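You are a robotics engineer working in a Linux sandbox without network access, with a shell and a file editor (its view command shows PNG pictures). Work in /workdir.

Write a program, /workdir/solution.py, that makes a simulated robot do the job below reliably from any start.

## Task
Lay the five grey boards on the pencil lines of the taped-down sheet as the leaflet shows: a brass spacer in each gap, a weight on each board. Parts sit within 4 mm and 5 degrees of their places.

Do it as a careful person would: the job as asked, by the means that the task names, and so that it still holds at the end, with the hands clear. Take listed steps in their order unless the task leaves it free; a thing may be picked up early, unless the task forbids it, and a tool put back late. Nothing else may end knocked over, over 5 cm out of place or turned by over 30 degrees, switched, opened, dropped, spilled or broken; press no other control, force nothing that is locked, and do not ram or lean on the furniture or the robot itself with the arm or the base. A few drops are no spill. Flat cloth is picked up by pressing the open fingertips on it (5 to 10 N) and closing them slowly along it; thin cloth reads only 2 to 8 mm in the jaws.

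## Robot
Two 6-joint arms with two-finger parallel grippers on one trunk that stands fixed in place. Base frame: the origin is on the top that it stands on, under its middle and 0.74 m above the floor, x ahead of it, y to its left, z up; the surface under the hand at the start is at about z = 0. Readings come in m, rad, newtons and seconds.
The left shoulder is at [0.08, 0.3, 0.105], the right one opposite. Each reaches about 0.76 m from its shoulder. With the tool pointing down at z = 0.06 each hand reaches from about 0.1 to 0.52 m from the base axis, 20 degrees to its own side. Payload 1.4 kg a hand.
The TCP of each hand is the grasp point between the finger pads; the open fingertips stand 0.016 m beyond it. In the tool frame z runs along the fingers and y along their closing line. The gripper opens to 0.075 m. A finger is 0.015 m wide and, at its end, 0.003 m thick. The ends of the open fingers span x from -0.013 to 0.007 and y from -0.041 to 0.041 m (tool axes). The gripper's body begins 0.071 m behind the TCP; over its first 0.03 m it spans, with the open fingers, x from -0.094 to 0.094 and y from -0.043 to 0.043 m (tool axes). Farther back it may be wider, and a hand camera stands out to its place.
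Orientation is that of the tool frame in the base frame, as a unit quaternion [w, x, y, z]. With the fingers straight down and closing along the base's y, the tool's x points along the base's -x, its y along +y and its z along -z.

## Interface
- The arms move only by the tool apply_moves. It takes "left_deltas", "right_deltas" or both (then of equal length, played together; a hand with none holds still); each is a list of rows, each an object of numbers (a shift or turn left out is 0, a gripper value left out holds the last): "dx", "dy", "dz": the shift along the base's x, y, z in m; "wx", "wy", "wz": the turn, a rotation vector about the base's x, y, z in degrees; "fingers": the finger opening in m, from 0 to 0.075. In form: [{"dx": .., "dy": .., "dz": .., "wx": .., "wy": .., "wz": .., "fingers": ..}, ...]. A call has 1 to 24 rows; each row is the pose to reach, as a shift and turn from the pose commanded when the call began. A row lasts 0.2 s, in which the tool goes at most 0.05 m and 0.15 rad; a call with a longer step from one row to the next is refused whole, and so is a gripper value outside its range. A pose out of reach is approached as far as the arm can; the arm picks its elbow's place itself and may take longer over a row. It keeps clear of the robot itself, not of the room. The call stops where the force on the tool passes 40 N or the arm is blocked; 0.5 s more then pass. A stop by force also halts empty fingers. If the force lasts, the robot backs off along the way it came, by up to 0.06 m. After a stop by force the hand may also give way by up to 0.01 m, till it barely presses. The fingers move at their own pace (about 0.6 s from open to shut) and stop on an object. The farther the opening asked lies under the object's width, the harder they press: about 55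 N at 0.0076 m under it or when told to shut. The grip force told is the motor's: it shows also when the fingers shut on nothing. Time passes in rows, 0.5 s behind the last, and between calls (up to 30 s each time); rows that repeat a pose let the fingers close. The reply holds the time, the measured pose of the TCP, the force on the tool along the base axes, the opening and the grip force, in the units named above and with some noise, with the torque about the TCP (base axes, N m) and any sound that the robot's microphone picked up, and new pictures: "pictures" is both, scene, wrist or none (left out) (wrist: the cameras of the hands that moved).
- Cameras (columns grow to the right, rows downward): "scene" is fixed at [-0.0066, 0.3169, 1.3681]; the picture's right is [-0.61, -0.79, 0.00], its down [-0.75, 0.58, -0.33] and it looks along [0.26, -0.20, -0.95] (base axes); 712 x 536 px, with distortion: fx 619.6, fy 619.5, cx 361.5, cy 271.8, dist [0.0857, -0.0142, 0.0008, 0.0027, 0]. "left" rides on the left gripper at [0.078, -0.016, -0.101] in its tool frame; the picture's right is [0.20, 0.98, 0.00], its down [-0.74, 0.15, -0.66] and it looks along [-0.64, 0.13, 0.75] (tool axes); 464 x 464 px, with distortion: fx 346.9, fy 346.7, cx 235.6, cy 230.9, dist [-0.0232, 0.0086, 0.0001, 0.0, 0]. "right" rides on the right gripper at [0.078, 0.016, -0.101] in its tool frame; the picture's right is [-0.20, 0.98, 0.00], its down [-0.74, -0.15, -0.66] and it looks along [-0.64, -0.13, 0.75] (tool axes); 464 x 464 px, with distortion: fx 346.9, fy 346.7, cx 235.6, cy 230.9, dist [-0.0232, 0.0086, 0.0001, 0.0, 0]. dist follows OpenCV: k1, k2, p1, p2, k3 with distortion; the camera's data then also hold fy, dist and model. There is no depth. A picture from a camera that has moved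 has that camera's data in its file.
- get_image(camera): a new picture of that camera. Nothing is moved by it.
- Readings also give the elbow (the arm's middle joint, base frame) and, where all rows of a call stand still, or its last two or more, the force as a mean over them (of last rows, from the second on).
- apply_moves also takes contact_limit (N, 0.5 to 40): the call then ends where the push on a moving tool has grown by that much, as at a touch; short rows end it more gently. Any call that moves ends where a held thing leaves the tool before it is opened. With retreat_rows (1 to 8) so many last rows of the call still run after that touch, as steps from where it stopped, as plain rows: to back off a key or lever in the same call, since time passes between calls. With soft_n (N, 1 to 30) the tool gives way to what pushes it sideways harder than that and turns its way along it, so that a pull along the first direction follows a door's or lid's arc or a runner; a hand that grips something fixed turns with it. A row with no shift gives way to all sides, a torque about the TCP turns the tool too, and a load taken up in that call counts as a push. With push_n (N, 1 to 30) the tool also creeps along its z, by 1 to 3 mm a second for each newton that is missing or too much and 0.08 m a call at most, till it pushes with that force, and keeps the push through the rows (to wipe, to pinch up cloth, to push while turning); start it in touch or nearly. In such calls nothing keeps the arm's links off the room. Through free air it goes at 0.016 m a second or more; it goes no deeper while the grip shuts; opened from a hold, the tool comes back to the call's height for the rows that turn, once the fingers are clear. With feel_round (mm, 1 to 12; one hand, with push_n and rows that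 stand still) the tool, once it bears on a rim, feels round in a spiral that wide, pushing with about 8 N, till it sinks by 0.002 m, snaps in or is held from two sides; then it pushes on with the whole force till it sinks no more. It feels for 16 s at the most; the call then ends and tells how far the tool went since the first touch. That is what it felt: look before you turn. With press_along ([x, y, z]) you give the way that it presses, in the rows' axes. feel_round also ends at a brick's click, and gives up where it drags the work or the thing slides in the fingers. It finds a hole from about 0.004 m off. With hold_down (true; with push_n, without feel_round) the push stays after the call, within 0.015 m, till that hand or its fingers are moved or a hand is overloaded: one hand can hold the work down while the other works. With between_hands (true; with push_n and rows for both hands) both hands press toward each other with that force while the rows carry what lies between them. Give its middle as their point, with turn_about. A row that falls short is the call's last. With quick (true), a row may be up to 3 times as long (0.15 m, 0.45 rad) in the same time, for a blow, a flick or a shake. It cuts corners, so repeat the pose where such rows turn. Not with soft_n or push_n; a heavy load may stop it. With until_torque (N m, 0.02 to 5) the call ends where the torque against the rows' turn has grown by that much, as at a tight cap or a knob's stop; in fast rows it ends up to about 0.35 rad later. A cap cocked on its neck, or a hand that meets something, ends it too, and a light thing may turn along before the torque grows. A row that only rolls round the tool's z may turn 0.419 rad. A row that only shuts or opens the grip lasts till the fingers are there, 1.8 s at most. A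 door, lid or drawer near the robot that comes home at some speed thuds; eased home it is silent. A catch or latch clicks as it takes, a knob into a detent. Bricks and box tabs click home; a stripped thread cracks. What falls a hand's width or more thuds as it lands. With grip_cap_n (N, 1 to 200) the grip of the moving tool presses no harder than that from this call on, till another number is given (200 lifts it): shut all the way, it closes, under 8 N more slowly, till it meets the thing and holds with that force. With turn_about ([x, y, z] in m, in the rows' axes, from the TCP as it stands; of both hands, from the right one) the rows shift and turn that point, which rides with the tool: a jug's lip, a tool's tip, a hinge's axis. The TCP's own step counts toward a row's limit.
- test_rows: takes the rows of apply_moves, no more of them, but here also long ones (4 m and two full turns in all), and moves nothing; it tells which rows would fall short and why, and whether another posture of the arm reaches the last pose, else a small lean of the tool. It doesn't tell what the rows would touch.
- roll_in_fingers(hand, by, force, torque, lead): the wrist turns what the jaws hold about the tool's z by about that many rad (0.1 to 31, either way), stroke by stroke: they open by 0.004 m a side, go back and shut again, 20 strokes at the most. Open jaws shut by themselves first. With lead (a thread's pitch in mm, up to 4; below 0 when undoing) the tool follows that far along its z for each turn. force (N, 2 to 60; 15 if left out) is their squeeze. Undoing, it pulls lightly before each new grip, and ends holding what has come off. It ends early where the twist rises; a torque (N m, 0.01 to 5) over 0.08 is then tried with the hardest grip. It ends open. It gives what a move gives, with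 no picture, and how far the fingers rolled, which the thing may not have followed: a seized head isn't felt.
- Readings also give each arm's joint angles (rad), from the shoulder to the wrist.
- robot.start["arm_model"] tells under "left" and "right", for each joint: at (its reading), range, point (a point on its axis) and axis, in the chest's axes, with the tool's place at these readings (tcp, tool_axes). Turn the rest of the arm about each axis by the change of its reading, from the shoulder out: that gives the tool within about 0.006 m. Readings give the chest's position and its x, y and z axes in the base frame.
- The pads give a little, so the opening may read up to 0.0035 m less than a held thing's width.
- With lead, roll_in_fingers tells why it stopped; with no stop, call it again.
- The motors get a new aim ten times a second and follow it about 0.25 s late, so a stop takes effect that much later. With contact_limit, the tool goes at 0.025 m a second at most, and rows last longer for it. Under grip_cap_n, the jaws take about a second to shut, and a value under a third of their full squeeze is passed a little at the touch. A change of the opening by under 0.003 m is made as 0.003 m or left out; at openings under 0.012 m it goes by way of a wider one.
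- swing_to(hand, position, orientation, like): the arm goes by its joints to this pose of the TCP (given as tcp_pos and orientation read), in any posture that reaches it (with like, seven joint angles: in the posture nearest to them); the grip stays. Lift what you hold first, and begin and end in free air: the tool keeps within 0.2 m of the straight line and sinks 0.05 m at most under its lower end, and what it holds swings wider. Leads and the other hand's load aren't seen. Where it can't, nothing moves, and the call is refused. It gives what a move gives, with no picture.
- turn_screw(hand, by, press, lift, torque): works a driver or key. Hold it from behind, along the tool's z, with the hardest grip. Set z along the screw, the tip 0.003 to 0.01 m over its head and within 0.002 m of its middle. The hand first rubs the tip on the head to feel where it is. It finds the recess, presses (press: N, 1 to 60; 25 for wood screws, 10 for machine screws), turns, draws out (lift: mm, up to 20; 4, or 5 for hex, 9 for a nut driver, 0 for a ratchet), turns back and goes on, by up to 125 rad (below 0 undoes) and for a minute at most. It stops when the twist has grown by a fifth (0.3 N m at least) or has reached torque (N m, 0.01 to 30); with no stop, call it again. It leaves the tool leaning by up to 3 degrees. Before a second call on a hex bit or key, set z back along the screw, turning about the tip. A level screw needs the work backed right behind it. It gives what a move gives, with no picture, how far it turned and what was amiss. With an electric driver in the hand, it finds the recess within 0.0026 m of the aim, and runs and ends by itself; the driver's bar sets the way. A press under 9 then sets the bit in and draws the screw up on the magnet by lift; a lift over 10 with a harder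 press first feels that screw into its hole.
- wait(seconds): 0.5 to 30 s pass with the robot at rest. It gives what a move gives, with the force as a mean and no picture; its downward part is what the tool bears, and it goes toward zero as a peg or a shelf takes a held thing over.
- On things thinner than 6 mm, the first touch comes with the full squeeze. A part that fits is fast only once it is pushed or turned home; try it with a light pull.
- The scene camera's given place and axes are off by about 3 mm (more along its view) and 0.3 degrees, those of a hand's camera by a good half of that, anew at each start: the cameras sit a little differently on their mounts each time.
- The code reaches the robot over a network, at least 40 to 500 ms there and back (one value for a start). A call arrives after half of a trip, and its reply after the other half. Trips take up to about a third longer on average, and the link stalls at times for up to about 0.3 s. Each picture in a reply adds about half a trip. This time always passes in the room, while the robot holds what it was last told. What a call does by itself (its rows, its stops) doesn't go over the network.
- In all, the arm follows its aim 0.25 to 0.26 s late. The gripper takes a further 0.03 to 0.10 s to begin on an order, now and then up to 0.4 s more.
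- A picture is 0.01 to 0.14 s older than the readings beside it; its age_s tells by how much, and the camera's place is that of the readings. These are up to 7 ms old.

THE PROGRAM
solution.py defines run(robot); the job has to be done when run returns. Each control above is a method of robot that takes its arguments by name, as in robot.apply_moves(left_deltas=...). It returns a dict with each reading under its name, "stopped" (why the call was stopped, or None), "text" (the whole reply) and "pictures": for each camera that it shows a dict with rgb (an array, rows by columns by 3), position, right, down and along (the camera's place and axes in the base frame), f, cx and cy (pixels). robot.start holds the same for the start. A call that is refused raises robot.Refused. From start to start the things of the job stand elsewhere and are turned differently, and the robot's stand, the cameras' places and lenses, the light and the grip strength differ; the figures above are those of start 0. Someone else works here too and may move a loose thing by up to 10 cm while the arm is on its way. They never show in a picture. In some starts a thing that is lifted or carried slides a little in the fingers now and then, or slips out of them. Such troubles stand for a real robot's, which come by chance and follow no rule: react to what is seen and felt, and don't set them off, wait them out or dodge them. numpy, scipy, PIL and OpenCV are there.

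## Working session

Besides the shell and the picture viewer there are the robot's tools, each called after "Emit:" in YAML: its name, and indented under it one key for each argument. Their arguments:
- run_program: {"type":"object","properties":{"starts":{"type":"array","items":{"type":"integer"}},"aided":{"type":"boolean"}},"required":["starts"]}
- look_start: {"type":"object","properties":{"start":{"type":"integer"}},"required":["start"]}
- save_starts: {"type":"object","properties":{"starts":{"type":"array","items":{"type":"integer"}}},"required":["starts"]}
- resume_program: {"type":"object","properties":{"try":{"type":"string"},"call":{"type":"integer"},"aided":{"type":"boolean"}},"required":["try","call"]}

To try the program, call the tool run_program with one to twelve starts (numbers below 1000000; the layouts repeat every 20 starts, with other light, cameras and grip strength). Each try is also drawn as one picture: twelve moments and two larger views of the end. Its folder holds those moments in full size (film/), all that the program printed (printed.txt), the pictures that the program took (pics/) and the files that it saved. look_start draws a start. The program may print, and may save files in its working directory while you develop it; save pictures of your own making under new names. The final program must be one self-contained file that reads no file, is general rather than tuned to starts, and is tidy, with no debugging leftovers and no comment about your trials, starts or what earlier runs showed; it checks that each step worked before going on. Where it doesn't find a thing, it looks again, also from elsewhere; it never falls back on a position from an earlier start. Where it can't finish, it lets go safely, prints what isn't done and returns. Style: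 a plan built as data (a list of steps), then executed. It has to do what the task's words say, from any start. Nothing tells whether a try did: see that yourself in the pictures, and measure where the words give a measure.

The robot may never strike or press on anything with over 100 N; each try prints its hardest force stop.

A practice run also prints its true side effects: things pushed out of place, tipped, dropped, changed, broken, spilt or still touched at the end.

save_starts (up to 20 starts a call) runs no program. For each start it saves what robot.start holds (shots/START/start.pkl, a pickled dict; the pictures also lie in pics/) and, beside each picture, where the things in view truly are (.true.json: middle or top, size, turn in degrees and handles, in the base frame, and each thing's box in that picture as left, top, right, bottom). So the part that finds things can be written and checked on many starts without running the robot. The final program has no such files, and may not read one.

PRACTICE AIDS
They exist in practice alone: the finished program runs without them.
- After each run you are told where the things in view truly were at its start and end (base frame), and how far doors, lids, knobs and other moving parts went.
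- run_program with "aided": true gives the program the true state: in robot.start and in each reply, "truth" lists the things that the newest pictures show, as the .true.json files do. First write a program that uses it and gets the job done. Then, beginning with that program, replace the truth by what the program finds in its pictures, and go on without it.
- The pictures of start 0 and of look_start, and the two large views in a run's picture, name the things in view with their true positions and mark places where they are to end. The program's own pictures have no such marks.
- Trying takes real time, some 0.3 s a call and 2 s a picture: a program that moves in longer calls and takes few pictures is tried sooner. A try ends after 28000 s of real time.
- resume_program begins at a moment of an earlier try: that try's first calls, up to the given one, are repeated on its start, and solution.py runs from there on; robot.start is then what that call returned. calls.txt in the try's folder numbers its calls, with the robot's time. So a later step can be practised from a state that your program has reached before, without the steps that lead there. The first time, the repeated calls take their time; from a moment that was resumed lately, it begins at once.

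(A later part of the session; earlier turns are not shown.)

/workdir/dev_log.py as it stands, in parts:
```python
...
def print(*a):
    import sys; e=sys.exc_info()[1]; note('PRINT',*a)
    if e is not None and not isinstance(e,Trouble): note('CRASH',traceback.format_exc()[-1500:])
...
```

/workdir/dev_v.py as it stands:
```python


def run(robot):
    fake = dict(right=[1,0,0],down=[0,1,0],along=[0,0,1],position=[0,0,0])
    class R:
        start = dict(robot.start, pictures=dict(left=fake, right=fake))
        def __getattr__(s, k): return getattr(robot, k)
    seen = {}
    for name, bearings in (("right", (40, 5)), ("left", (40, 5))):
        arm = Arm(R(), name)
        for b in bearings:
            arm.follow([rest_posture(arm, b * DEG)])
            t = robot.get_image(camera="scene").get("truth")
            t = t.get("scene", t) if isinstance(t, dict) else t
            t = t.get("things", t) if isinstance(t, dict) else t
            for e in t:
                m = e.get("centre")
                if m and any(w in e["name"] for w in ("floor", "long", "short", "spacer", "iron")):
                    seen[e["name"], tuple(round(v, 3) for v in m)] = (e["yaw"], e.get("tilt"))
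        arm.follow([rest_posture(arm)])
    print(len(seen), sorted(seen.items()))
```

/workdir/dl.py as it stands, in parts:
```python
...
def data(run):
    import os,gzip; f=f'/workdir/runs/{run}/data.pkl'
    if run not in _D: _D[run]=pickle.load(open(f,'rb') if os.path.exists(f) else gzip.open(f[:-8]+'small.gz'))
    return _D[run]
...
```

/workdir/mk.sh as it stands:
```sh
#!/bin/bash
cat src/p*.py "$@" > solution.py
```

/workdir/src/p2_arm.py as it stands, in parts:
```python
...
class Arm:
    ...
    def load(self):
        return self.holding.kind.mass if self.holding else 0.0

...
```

Emit:
resume_program:
  try: "053_start319"
  call: 581
  aided: true

```text
start 319: the program ran to its end; ended at 1223 s after 10 calls; force stops 0; side effects: none; picture: runs/054_start319/film.png
truly, at the start (base frame, m): grey floor board middle [0.515, -0.1, 0.061], turned 0.0 degrees; long wall board middle [0.472, 0.59, 0.021], turned -88.0 degrees; long wall board middle [0.465, 0.505, 0.021], turned -96.0 degrees; short wall board middle [0.322, 0.59, 0.021], turned -92.0 degrees; short wall board middle [0.32, 0.497, 0.021], turned -84.0 degrees; brass spacer middle [0.507, 0.033, 0.012], turned 45.0 degrees; brass spacer middle [0.172, -0.074, 0.012], turned -13.0 degrees; brass spacer middle [0.315, -0.058, 0.019], turned -90.0 degrees; brass spacer middle [0.395, -0.142, 0.012], turned -1.0 degrees; large iron weight middle [0.415, 0.02, 0.022], turned -139.0 degrees; small iron weight middle [0.446, -0.062, 0.022], turned -137.0 degrees; small iron weight middle [0.386, -0.062, 0.022], turned 152.0 degrees; small iron weight middle [0.457, -0.166, 0.022], turned -32.0 degrees; six-sided bottom board middle [0.33, -0.275, 0.059], turned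 -180.0 degrees; pressing pad middle [0.465, -0.275, 0.015], turned -90.0 degrees; small wall board middle [0.382, -0.415, 0.029], turned -90.0 degrees
truly, at the end (base frame, m): grey floor board middle [0.376, 0.259, 0.013], turned -90.0 degrees; long wall board middle [0.376, 0.346, 0.013], turned -90.0 degrees; long wall board middle [0.374, 0.173, 0.013], turned -90.0 degrees; short wall board middle [0.278, 0.26, 0.013], turned 180.0 degrees; short wall board middle [0.473, 0.258, 0.013], turned 1.0 degrees; brass spacer middle [0.307, 0.261, 0.024], turned 0.0 degrees; brass spacer middle [0.376, 0.317, 0.024], turned -90.0 degrees; small iron weight middle [0.374, 0.348, 0.036], turned 143.0 degrees; small iron weight middle [0.277, 0.26, 0.036], turned -92.0 degrees; small wall board middle [0.31, -0.415, 0.029], turned -90.0 degrees; small wall board middle [0.346, -0.415, 0.029], turned -90.0 degrees; small wall board middle [0.382, -0.415, 0.029], turned -90.0 degrees; six-sided bottom board middle [0.33, -0.275, 0.059], turned -180.0 degrees; red corner block middle [0.31, -0.8, 0.028], turned 4.0 degrees
14 [(('brass spacer', (0.307, 0.261, 0.024)), (0.0, 0)), (('brass spacer', (0.375, 0.201, 0.024)), (90.0, 0)), (('brass spacer', (0.376, 0.317, 0.024)), (-90.0, 0)), (('brass spacer', (0.445, 0.261, 0.024)), (1.0, 0)), (('grey floor board', (0.376, 0.259, 0.013)), (-90.0, 0)), (('large iron weight', (0.376, 0.261, 0.036)), (-141.0, 0)), (('long wall board', (0.374, 0.173, 0.013)), (-90.0, 0)), (('long wall board', (0.376, 0.346, 0.013)), (-90.0, 0)), (('short wall board', (0.278, 0.26, 0.013)), (180.0, 0)), (('short wall board', (0.473, 0.258, 0.013)), (1.0, 0)), (('small iron weight', (0.277, 0.26, 0.036)), (-92.0, 0)), (('small iron weight', (0.373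, 0.17, 0.036)), (-43.0, 0)), (('small iron weight', (0.374, 0.348, 0.036)), (143.0, 0)), (('small iron weight', (0.475, 0.259, 0.036)), (-177.0, 0))]
```

Emit:
resume_program:
  try: "053_start321"
  call: 659
  aided: true

```text
start 321: the program ran to its end; ended at 1483 s after 10 calls; force stops 0; side effects: none; picture: runs/055_start321/film.png
truly, at the start (base frame, m): grey floor board middle [0.515, -0.2, 0.061], turned 0.0 degrees; long wall board middle [0.471, 0.483, 0.021], turned -89.0 degrees; long wall board middle [0.472, 0.41, 0.021], turned -90.0 degrees; short wall board middle [0.324, 0.492, 0.021], turned -88.0 degrees; short wall board middle [0.32, 0.401, 0.021], turned -73.0 degrees; brass spacer middle [0.644, -0.084, 0.012], turned 133.0 degrees; brass spacer middle [0.233, -0.162, 0.012], turned 80.0 degrees; brass spacer middle [0.351, -0.05, 0.021], turned -109.0 degrees; brass spacer middle [0.201, -0.232, 0.012], turned 51.0 degrees; large iron weight middle [0.168, -0.078, 0.022], turned -25.0 degrees; small iron weight middle [0.589, -0.249, 0.022], turned 68.0 degrees; small iron weight middle [0.325, -0.279, 0.022], turned -2.0 degrees; small iron weight middle [0.184, 0.05, 0.022], turned -151.0 degrees; small iron weight middle [0.421, -0.224, 0.022], turned 63.0 degrees; six-sided bottom board middle [0.33, -0.375, 0.059], turned -180.0 degrees; pressing pad middle [0.465, -0.375, 0.015], turned -90.0 degrees
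truly, at the end (base frame, m): grey floor board middle [0.375, 0.159, 0.013], turned -90.0 degrees; long wall board middle [0.376, 0.073, 0.013], turned -90.0 degrees; long wall board middle [0.376, 0.245, 0.013], turned -90.0 degrees; short wall board middle [0.278, 0.161, 0.013], turned 180.0 degrees; short wall board middle [0.472, 0.16, 0.013], turned -180.0 degrees; brass spacer middle [0.307, 0.16, 0.024], turned 180.0 degrees; brass spacer middle [0.442, 0.161, 0.024], turned 0.0 degrees; brass spacer middle [0.376, 0.101, 0.024], turned 90.0 degrees; small iron weight middle [0.276, 0.159, 0.036], turned 140.0 degrees; small iron weight middle [0.375, 0.252, 0.036], turned 2.0 degrees; small iron weight middle [0.375, 0.07, 0.036], turned 76.0 degrees; small wall board middle [0.31, -0.515, 0.029], turned -90.0 degrees; six-sided bottom board middle [0.33, -0.375, 0.059], turned -180.0 degrees; small wall board middle [0.346, -0.515, 0.029], turned -90.0 degrees; small wall board middle [0.382, -0.515, 0.029], turned -90.0 degrees
14 [(('brass spacer', (0.307, 0.16, 0.024)), (180.0, 0)), (('brass spacer', (0.376, 0.101, 0.024)), (90.0, 0)), (('brass spacer', (0.376, 0.217, 0.024)), (90.0, 0)), (('brass spacer', (0.442, 0.161, 0.024)), (0.0, 0)), (('grey floor board', (0.375, 0.159, 0.013)), (-90.0, 0)), (('large iron weight', (0.376, 0.159, 0.036)), (-22.0, 0)), (('long wall board', (0.376, 0.073, 0.013)), (-90.0, 0)), (('long wall board', (0.376, 0.245, 0.013)), (-90.0, 0)), (('short wall board', (0.278, 0.161, 0.013)), (180.0, 0)), (('short wall board', (0.472, 0.16, 0.013)), (-180.0, 0)), (('small iron weight', (0.276, 0.159, 0.036)), (140.0, 0)), (('small iron weight', (0.375, 0.07, 0.036)), (76.0, 0)), (('small iron weight', (0.375, 0.252, 0.036)), (2.0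, 0)), (('small iron weight', (0.475, 0.16, 0.036)), (32.0, 0))]
```

```bash
cd /workdir && ./mk.sh && md5sum solution.py
```

```text
507eb65f29f7b2634c5b2446c3062288  solution.py
```

Emit:
run_program:
  starts: [324,325,326,327]

```text
start 324: the program ran to its end; ended at 1218 s after 549 calls; force stops 0; side effects: none; picture: runs/056_start324/film.png
truly, at the start (base frame, m): grey floor board middle [0.465, -0.35, 0.061], turned 0.0 degrees; long wall board middle [0.419, 0.344, 0.021], turned -92.0 degrees; long wall board middle [0.422, 0.25, 0.021], turned -92.0 degrees; short wall board middle [0.279, 0.346, 0.021], turned -87.0 degrees; short wall board middle [0.279, 0.243, 0.021], turned -88.0 degrees; brass spacer middle [0.425, -0.226, 0.012], turned 3.0 degrees; brass spacer middle [0.522, -0.235, 0.012], turned 149.0 degrees; brass spacer middle [0.539, -0.342, 0.012], turned 83.0 degrees; brass spacer middle [0.399, -0.409, 0.012], turned -1.0 degrees; large iron weight middle [0.367, -0.282, 0.022], turned 84.0 degrees; small iron weight middle [0.154, -0.211, 0.022], turned 126.0 degrees; small iron weight middle [0.621, -0.322, 0.022], turned -77.0 degrees; small iron weight middle [0.623, -0.231, 0.022], turned 63.0 degrees; small iron weight middle [0.158, -0.375, 0.022], turned 100.0 degrees; pressing pad middle [0.415, -0.525, 0.015], turned -90.0 degrees; six-sided bottom board middle [0.28, -0.525, 0.059], turned -180.0 degrees
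truly, at the end (base frame, m): grey floor board middle [0.324, 0.011, 0.013], turned -90.0 degrees; long wall board middle [0.325, 0.098, 0.013], turned -90.0 degrees; long wall board middle [0.325, -0.076, 0.013], turned -90.0 degrees; short wall board middle [0.227, 0.01, 0.013], turned 180.0 degrees; short wall board middle [0.422, 0.011, 0.013], turned -180.0 degrees; brass spacer middle [0.392, 0.011, 0.024], turned 0.0 degrees; brass spacer middle [0.325, 0.069, 0.024], turned 90.0 degrees; brass spacer middle [0.256, 0.011, 0.024], turned 180.0 degrees; brass spacer middle [0.325, -0.048, 0.024], turned 90.0 degrees; large iron weight middle [0.326, 0.011, 0.036], turned 89.0 degrees; small iron weight middle [0.324, 0.1, 0.036], turned -173.0 degrees; small iron weight middle [0.425, 0.01, 0.036], turned -64.0 degrees; small iron weight middle [0.225, 0.012, 0.036], turned 77.0 degrees; small iron weight middle [0.327, -0.078, 0.036], turned 22.0 degrees; six-sided bottom board middle [0.28, -0.525, 0.059], turned -180.0 degrees; small wall board middle [0.26, -0.665, 0.029], turned -90.0 degrees
All steps are done.

start 325: the program ran to its end; ended at 1618 s after 677 calls; force stops 0; side effects: none; picture: runs/056_start325/film.png
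truly, at the start (base frame, m): grey floor board middle [0.515, -0.1, 0.061], turned 0.0 degrees; long wall board middle [0.469, 0.592, 0.021], turned -86.0 degrees; long wall board middle [0.472, 0.498, 0.021], turned -89.0 degrees; short wall board middle [0.324, 0.586, 0.021], turned -89.0 degrees; short wall board middle [0.332, 0.495, 0.021], turned -92.0 degrees; brass spacer middle [0.661, 0.024, 0.012], turned -96.0 degrees; brass spacer middle [0.155, -0.17, 0.012], turned -157.0 degrees; brass spacer middle [0.64, -0.135, 0.012], turned -9.0 degrees; brass spacer middle [0.411, 0.017, 0.012], turned 88.0 degrees; large iron weight middle [0.501, 0.053, 0.022], turned -92.0 degrees; small iron weight middle [0.397, -0.131, 0.022], turned 11.0 degrees; small iron weight middle [0.403, -0.056, 0.022], turned 72.0 degrees; small iron weight middle [0.114, 0.004, 0.022], turned 17.0 degrees; small iron weight middle [0.45, -0.189, 0.022], turned -170.0 degrees; six-sided bottom board middle [0.33, -0.275, 0.059], turned -180.0 degrees; pressing pad middle [0.465, -0.275, 0.015], turned -90.0 degrees
truly, at the end (base frame, m): grey floor board middle [0.374, 0.259, 0.013], turned -90.0 degrees; long wall board middle [0.376, 0.346, 0.013], turned -90.0 degrees; long wall board middle [0.376, 0.173, 0.013], turned -90.0 degrees; short wall board middle [0.278, 0.26, 0.013], turned 180.0 degrees; short wall board middle [0.47, 0.26, 0.013], turned 0.0 degrees; brass spacer middle [0.306, 0.262, 0.024], turned -180.0 degrees; brass spacer middle [0.375, 0.317, 0.024], turned 90.0 degrees; brass spacer middle [0.375, 0.202, 0.024], turned 90.0 degrees; brass spacer middle [0.442, 0.26, 0.024], turned 180.0 degrees; large iron weight middle [0.376, 0.26, 0.036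], turned -67.0 degrees; small iron weight middle [0.376, 0.17, 0.036], turned 15.0 degrees; small iron weight middle [0.375, 0.35, 0.036], turned 98.0 degrees; small iron weight middle [0.474, 0.258, 0.036], turned -126.0 degrees; small iron weight middle [0.276, 0.262, 0.036], turned -81.0 degrees; small wall board middle [0.31, -0.415, 0.029], turned -90.0 degrees; small wall board middle [0.346, -0.415, 0.029], turned -90.0 degrees
lay spacer (near): the spacer is not where it was thought to be
All steps are done.

start 326: the program ran to its end; ended at 1504 s after 642 calls; force stops 0; side effects: none; picture: runs/056_start326/film.png
truly, at the start (base frame, m): grey floor board middle [0.365, -0.2, 0.061], turned 0.0 degrees; long wall board middle [0.322, 0.49, 0.021], turned -88.0 degrees; long wall board middle [0.322, 0.4, 0.021], turned -92.0 degrees; short wall board middle [0.172, 0.49, 0.021], turned -91.0 degrees; short wall board middle [0.167, 0.406, 0.021], turned -83.0 degrees; brass spacer middle [0.258, -0.115, 0.012], turned 83.0 degrees; brass spacer middle [0.302, -0.195, 0.012], turned 178.0 degrees; brass spacer middle [-0.03, -0.193, 0.012], turned -155.0 degrees; brass spacer middle [0.417, -0.3, 0.012], turned 19.0 degrees; large iron weight middle [0.522, -0.161, 0.022], turned 145.0 degrees; small iron weight middle [0.485, -0.067, 0.022], turned -138.0 degrees; small iron weight middle [0.303, -0.271, 0.022], turned 32.0 degrees; small iron weight middle [0.276, -0.032, 0.022], turned 95.0 degrees; small iron weight middle [0.396, -0.101, 0.022], turned -77.0 degrees; leaflet middle [0.501, 0.193, 0.133], turned -90.0 degrees; pressing pad middle [0.315, -0.375, 0.015], turned -90.0 degrees
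truly, at the end (base frame, m): grey floor board middle [0.224, 0.16, 0.013], turned -90.0 degrees; long wall board middle [0.225, 0.248, 0.013], turned -90.0 degrees; long wall board middle [0.225, 0.072, 0.013], turned -90.0 degrees; short wall board middle [0.127, 0.161, 0.013], turned 180.0 degrees; short wall board middle [0.321, 0.161, 0.013], turned -180.0 degrees; brass spacer middle [0.225, 0.218, 0.024], turned 89.0 degrees; brass spacer middle [0.292, 0.158, 0.024], turned -180.0 degrees; brass spacer middle [0.155, 0.161, 0.024], turned -179.0 degrees; brass spacer middle [0.225, 0.102, 0.024], turned 90.0 degrees; large iron weight middle [0.225, 0.161, 0.036], turned -152.0 degrees; small iron weight middle [0.224, 0.071, 0.036], turned -115.0 degrees; small iron weight middle [0.323, 0.159, 0.036], turned 138.0 degrees; small iron weight middle [0.225, 0.249, 0.036], turned -115.0 degrees; small wall board middle [0.16, -0.515, 0.029], turned -90.0 degrees; six-sided bottom board middle [0.18, -0.375, 0.059], turned -180.0 degrees; small wall board middle [0.196, -0.515, 0.029], turned -90.0 degrees
lay small weight (far): the small weight is not where it was thought to be
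lay small weight (right): the small weight is not where it was thought to be
All steps are done.

start 327: the program ran to its end; ended at 1449 s after 640 calls; force stops 0; side effects: none; picture: runs/056_start327/film.png
truly, at the start (base frame, m): grey floor board middle [0.465, -0.15, 0.061], turned 0.0 degrees; long wall board middle [0.429, 0.533, 0.021], turned -86.0 degrees; long wall board middle [0.419, 0.451, 0.021], turned -96.0 degrees; short wall board middle [0.279, 0.535, 0.021], turned -84.0 degrees; short wall board middle [0.272, 0.45, 0.021], turned -87.0 degrees; brass spacer middle [0.171, 0.037, 0.012], turned -100.0 degrees; brass spacer middle [0.152, -0.081, 0.012], turned 55.0 degrees; brass spacer middle [0.317, -0.087, 0.012], turned -180.0 degrees; brass spacer middle [0.549, -0.101, 0.012], turned -123.0 degrees; large iron weight middle [0.438, -0.038, 0.022], turned -102.0 degrees; small iron weight middle [0.372, -0.147, 0.022], turned -1.0 degrees; small iron weight middle [0.357, -0.086, 0.022], turned -133.0 degrees; small iron weight middle [0.35, 0.018, 0.022], turned 8.0 degrees; small iron weight middle [0.29, -0.219, 0.022], turned 168.0 degrees; pressing pad middle [0.415, -0.325, 0.015], turned -90.0 degrees; six-sided bottom board middle [0.28, -0.325, 0.059], turned -180.0 degrees
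truly, at the end (base frame, m): grey floor board middle [0.325, 0.209, 0.013], turned -90.0 degrees; long wall board middle [0.326, 0.297, 0.013], turned -90.0 degrees; long wall board middle [0.325, 0.122, 0.013], turned -90.0 degrees; short wall board middle [0.227, 0.21, 0.013], turned 180.0 degrees; short wall board middle [0.421, 0.211, 0.013], turned 180.0 degrees; brass spacer middle [0.326, 0.151, 0.024], turned -90.0 degrees; brass spacer middle [0.326, 0.268, 0.024], turned 90.0 degrees; brass spacer middle [0.393, 0.211, 0.024], turned 180.0 degrees; brass spacer middle [0.257, 0.211, 0.024], turned 0.0 degrees; large iron weight middle [0.325, 0.209, 0.036], turned -101.0 degrees; small iron weight middle [0.325, 0.122, 0.036], turned 16.0 degrees; small iron weight middle [0.326, 0.298, 0.036], turned -97.0 degrees; small iron weight middle [0.425, 0.211, 0.036], turned 59.0 degrees; small iron weight middle [0.226, 0.21, 0.036], turned -106.0 degrees; small wall board middle [0.26, -0.465, 0.029], turned -90.0 degrees; small wall board middle [0.296, -0.465, 0.029], turned -90.0 degrees
lay small weight (left): the small weight is not where it was thought to be
All steps are done.
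```

```bash
cd /workdir && sed -i 's/("left", (40, 5))/("left", (40, 5, -30))/' dev_v.py && ./mk.sh dev_v.py && OMP_NUM_THREADS=1 python -c "import solution"
```

```text
(no output)
```

Emit:
resume_program:
  try: "056_start326"
  call: 642
  aided: true

```text
start 326: the program ran to its end; ended at 1522 s after 12 calls; force stops 0; side effects: none; picture: runs/057_start326/film.png
truly, at the start (base frame, m): grey floor board middle [0.365, -0.2, 0.061], turned 0.0 degrees; long wall board middle [0.322, 0.49, 0.021], turned -88.0 degrees; long wall board middle [0.322, 0.4, 0.021], turned -92.0 degrees; short wall board middle [0.172, 0.49, 0.021], turned -91.0 degrees; short wall board middle [0.167, 0.406, 0.021], turned -83.0 degrees; brass spacer middle [0.258, -0.115, 0.012], turned 83.0 degrees; brass spacer middle [0.302, -0.195, 0.012], turned 178.0 degrees; brass spacer middle [-0.03, -0.193, 0.012], turned -155.0 degrees; brass spacer middle [0.417, -0.3, 0.012], turned 19.0 degrees; large iron weight middle [0.522, -0.161, 0.022], turned 145.0 degrees; small iron weight middle [0.485, -0.067, 0.022], turned -138.0 degrees; small iron weight middle [0.303, -0.271, 0.022], turned 32.0 degrees; small iron weight middle [0.276, -0.032, 0.022], turned 95.0 degrees; small iron weight middle [0.396, -0.101, 0.022], turned -77.0 degrees; leaflet middle [0.501, 0.193, 0.133], turned -90.0 degrees; pressing pad middle [0.315, -0.375, 0.015], turned -90.0 degrees
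truly, at the end (base frame, m): grey floor board middle [0.224, 0.16, 0.013], turned -90.0 degrees; long wall board middle [0.225, 0.248, 0.013], turned -90.0 degrees; long wall board middle [0.225, 0.072, 0.013], turned -90.0 degrees; short wall board middle [0.127, 0.161, 0.013], turned 180.0 degrees; short wall board middle [0.321, 0.161, 0.013], turned -180.0 degrees; brass spacer middle [0.225, 0.218, 0.024], turned 89.0 degrees; brass spacer middle [0.292, 0.158, 0.024], turned -180.0 degrees; brass spacer middle [0.225, 0.102, 0.024], turned 90.0 degrees; large iron weight middle [0.225, 0.161, 0.036], turned -152.0 degrees; small iron weight middle [0.224, 0.071, 0.036], turned -115.0 degrees; small iron weight middle [0.323, 0.159, 0.036], turned 138.0 degrees; small iron weight middle [0.225, 0.249, 0.036], turned -115.0 degrees; small wall board middle [0.16, -0.515, 0.029], turned -90.0 degrees; six-sided bottom board middle [0.18, -0.375, 0.059], turned -180.0 degrees; small wall board middle [0.196, -0.515, 0.029], turned -90.0 degrees; small wall board middle [0.232, -0.515, 0.029], turned -90.0 degrees
14 [(('brass spacer', (0.155, 0.161, 0.024)), (-179.0, 0)), (('brass spacer', (0.225, 0.102, 0.024)), (90.0, 0)), (('brass spacer', (0.225, 0.218, 0.024)), (89.0, 0)), (('brass spacer', (0.292, 0.158, 0.024)), (-180.0, 0)), (('grey floor board', (0.224, 0.16, 0.013)), (-90.0, 180)), (('large iron weight', (0.225, 0.161, 0.036)), (-152.0, 0)), (('long wall board', (0.225, 0.072, 0.013)), (-90.0, 0)), (('long wall board', (0.225, 0.248, 0.013)), (-90.0, 0)), (('short wall board', (0.127, 0.161, 0.013)), (180.0, 0)), (('short wall board', (0.321, 0.161, 0.013)), (-180.0, 0)), (('small iron weight', (0.125, 0.16, 0.036)), (-96.0, 0)), (('small iron weight',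 (0.224, 0.071, 0.036)), (-115.0, 0)), (('small iron weight', (0.225, 0.249, 0.036)), (-115.0, 0)), (('small iron weight', (0.323, 0.159, 0.036)), (138.0, 0))]
```

```bash
cd /workdir && ./mk.sh && md5sum solution.py old/solution_final_a.py && for d in runs/052_* runs/053_* runs/056_*; do echo "$(basename $d) drops=$(grep -c 'left the tool' $d/printed.txt) missed=$(grep -c 'did not get hold' $d/printed.txt) gone=$(grep -c 'not where' $d/printed.txt) $(tail -1 $d/printed.txt)"; done; grep -n -i -E "open\(|pickle|truth|debug|trial|start [0-9]|todo" solution.py; tail -16 solution.py
```

```text
507eb65f29f7b2634c5b2446c3062288  solution.py
507eb65f29f7b2634c5b2446c3062288  old/solution_final_a.py
052_start308 drops=0 missed=0 gone=0 All steps are done.
052_start309 drops=3 missed=0 gone=2 All steps are done.
052_start310 drops=0 missed=0 gone=1 All steps are done.
052_start311 drops=0 missed=0 gone=0 All steps are done.
052_start312 drops=0 missed=0 gone=0 All steps are done.
052_start313 drops=1 missed=0 gone=0 All steps are done.
052_start314 drops=0 missed=1 gone=1 All steps are done.
052_start315 drops=0 missed=0 gone=0 All steps are done.
053_start316 drops=4 missed=0 gone=1 All steps are done.
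053_start317 drops=0 missed=0 gone=0 All steps are done.
053_start318 drops=0 missed=0 gone=1 All steps are done.
053_start319 drops=0 missed=0 gone=0 All steps are done.
053_start320 drops=0 missed=0 gone=0 All steps are done.
053_start321 drops=0 missed=0 gone=0 All steps are done.
053_start322 drops=2 missed=0 gone=0 All steps are done.
053_start323 drops=0 missed=0 gone=0 All steps are done.
056_start324 drops=0 missed=0 gone=0 All steps are done.
056_start325 drops=0 missed=0 gone=1 All steps are done.
056_start326 drops=0 missed=0 gone=2 All steps are done.
056_start327 drops=0 missed=0 gone=1 All steps are done.
            self.look_about(self.focus.middle, 0.12)


def run(robot):
    job = Job(robot)
    try:
        job.execute(PLAN)
    except Trouble as trouble:
        print(f"Giving up: {trouble}.")
    with suppress(*MISHAPS):
        job.empty_hands()
    for arm in job.arms if job.room else ():
        with suppress(*MISHAPS):
            park(job.room, arm)
    left = [str(step) for step in PLAN if not job.done(step) or job.in_doubt(step)]
    print("Not done: " + ", ".join(left) + "." if left else "All steps are done.")
```

```bash
cd /workdir && OMP_NUM_THREADS=1 python - <<'E'
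import pickle,gzip,glob,collections
out=[]
for f in sorted(glob.glob('runs/04[6-9]*/small.gz')+glob.glob('runs/05[01]*/small.gz')):
    d=pickle.load(gzip.open(f)); last=None; walls=collections.Counter()
    for v in d['views']:
        for e in v['truth'] or []:
            if e['name']=='grey floor board': last=e
    for v in d['views'][-8:]:
        for e in v['truth'] or []:
            if e['name'] in('long wall board','short wall board'): walls[e['tilt']]+=1
    s=int(f.split('start')[1].split('/')[0])
    out.append((s%20,s,last['tilt'],last['yaw'],[t for t in walls if t>5]))
print(' '.join('%d:%d t%d%s;'%(a,b,c,e or '') for a,b,c,d,e in sorted(out)))
E
ls v | head -30; ls runs/056_start326/pics | sed -n '130,150p' | tr '\n' ' '
```

```text
0:280 t0; 1:221 t0; 1:261 t0; 1:281 t0; 2:242 t0; 2:282 t0; 3:263 t0; 3:283 t0; 4:244 t0; 4:264 t180; 4:284 t0; 5:245 t0; 5:265 t0; 5:285 t0; 6:266 t180; 6:286 t180; 7:267 t180; 7:287 t180; 8:248 t0; 8:268 t0; 8:288 t0; 9:269 t0; 9:289 t0; 10:250 t0; 10:270 t0; 10:290 t0; 11:271 t0; 11:271 t0; 11:291 t0; 12:252 t0; 12:272 t180; 12:292 t180; 13:273 t0; 13:293 t0; 14:254 t0; 14:274 t0; 14:294 t0; 15:255 t0; 15:275 t180; 15:295 t0; 16:256 t180; 16:256 t180; 16:276 t0; 17:277 t0; 18:238 t180; 18:278 t0; 19:259 t0; 19:279 t0;
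B.pkl
a.png
b.png
c.png
c10.pkl
cal_029_start162.pkl
cal_029_start164.pkl
cal_029_start165.pkl
cal_029_start166.pkl
cal_029_start167.pkl
cal_029_start169.pkl
cal_029_start170.pkl
cal_029_start171.pkl
cal_029_start173.pkl
cal_029_start174.pkl
cal_029_start178.pkl
expo.npy
iron.pkl
o0.png
o1.png
o1.txt
o2.png
o2.txt
o3.png
r0.npy
r1.npy
s.png
s2.png
sets.pkl
sp.npy
210_right.png 212_right.json 212_right.png 221_right.json 221_right.png 225_right.json 225_right.png 232_right.json 232_right.png 234_right.json 234_right.png 238_left.json 238_left.png 240_left.json 240_left.png 249_left.json 249_left.png 251_left.json 251_left.png 258_left.json 258_left.png 
```

```bash
cd /workdir && OMP_NUM_THREADS=1 python - <<'E'
import pickle,glob,cv2,numpy as np
tiles=[]
for r in ('051_start295','051_start292','050_start284','050_start287'):
    d=pickle.load(open(f'runs/{r}/data.pkl','rb'))
    best=None
    for v in d['views']:
        fl=[e for e in v['truth'] or [] if e['name']=='grey floor board']
        lw=[e for e in v['truth'] or [] if e['name']=='large iron weight' and e['centre'][2]>0.03]
        if fl and fl[0]['centre'][2]<0.015 and not lw and v['tag']=='locate':
            best=v,fl[0]['tilt']; break
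    im=cv2.imdecode(best[0]['picture']['rgb'],1)[...,::-1].copy()
    cv2.putText(im,f'{r} tilt {best[1]}',(5,20),0,0.6,(0,0,255),2); tiles.append(im)
    del d
cv2.imwrite('v/a.png',np.vstack([np.hstack(tiles[:2]),np.hstack(tiles[2:])]))
E
ls *.png 2>/dev/null | head; ls runs | head -8
```

```text
002_start1
003_start0
004_start0
005_start10
006_start24
006_start7
006_start9
007_start0
```

View /workdir/v/a.png

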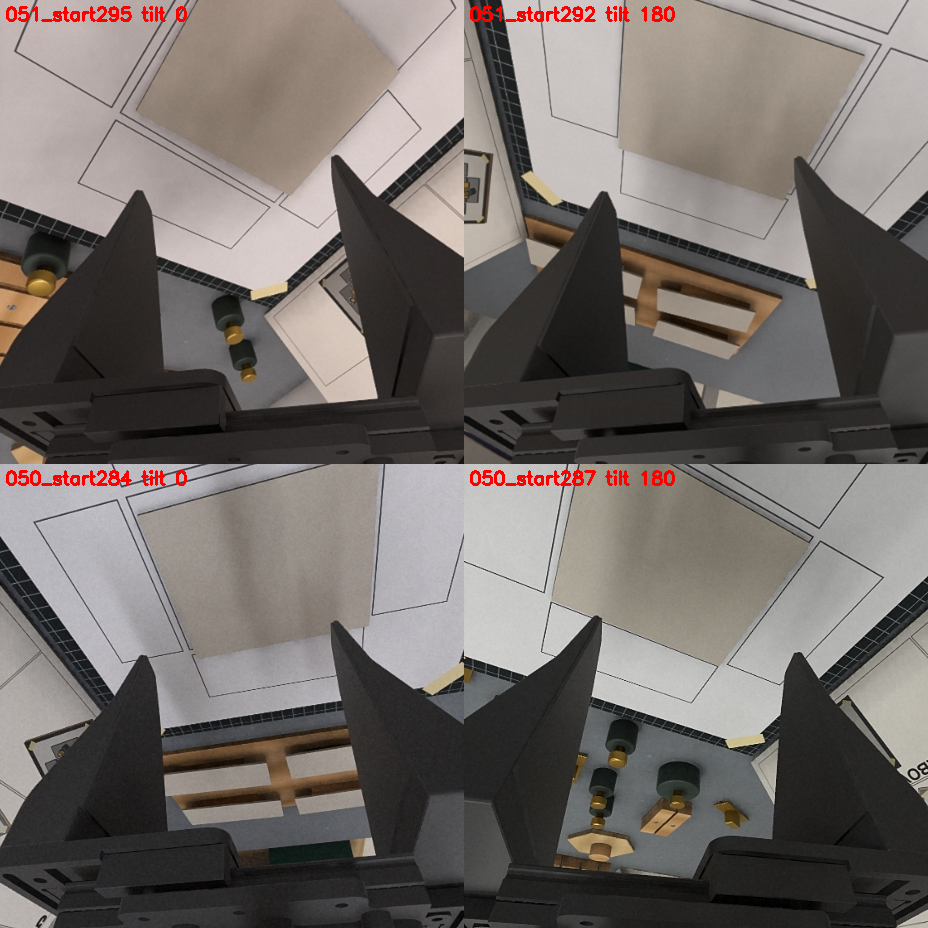

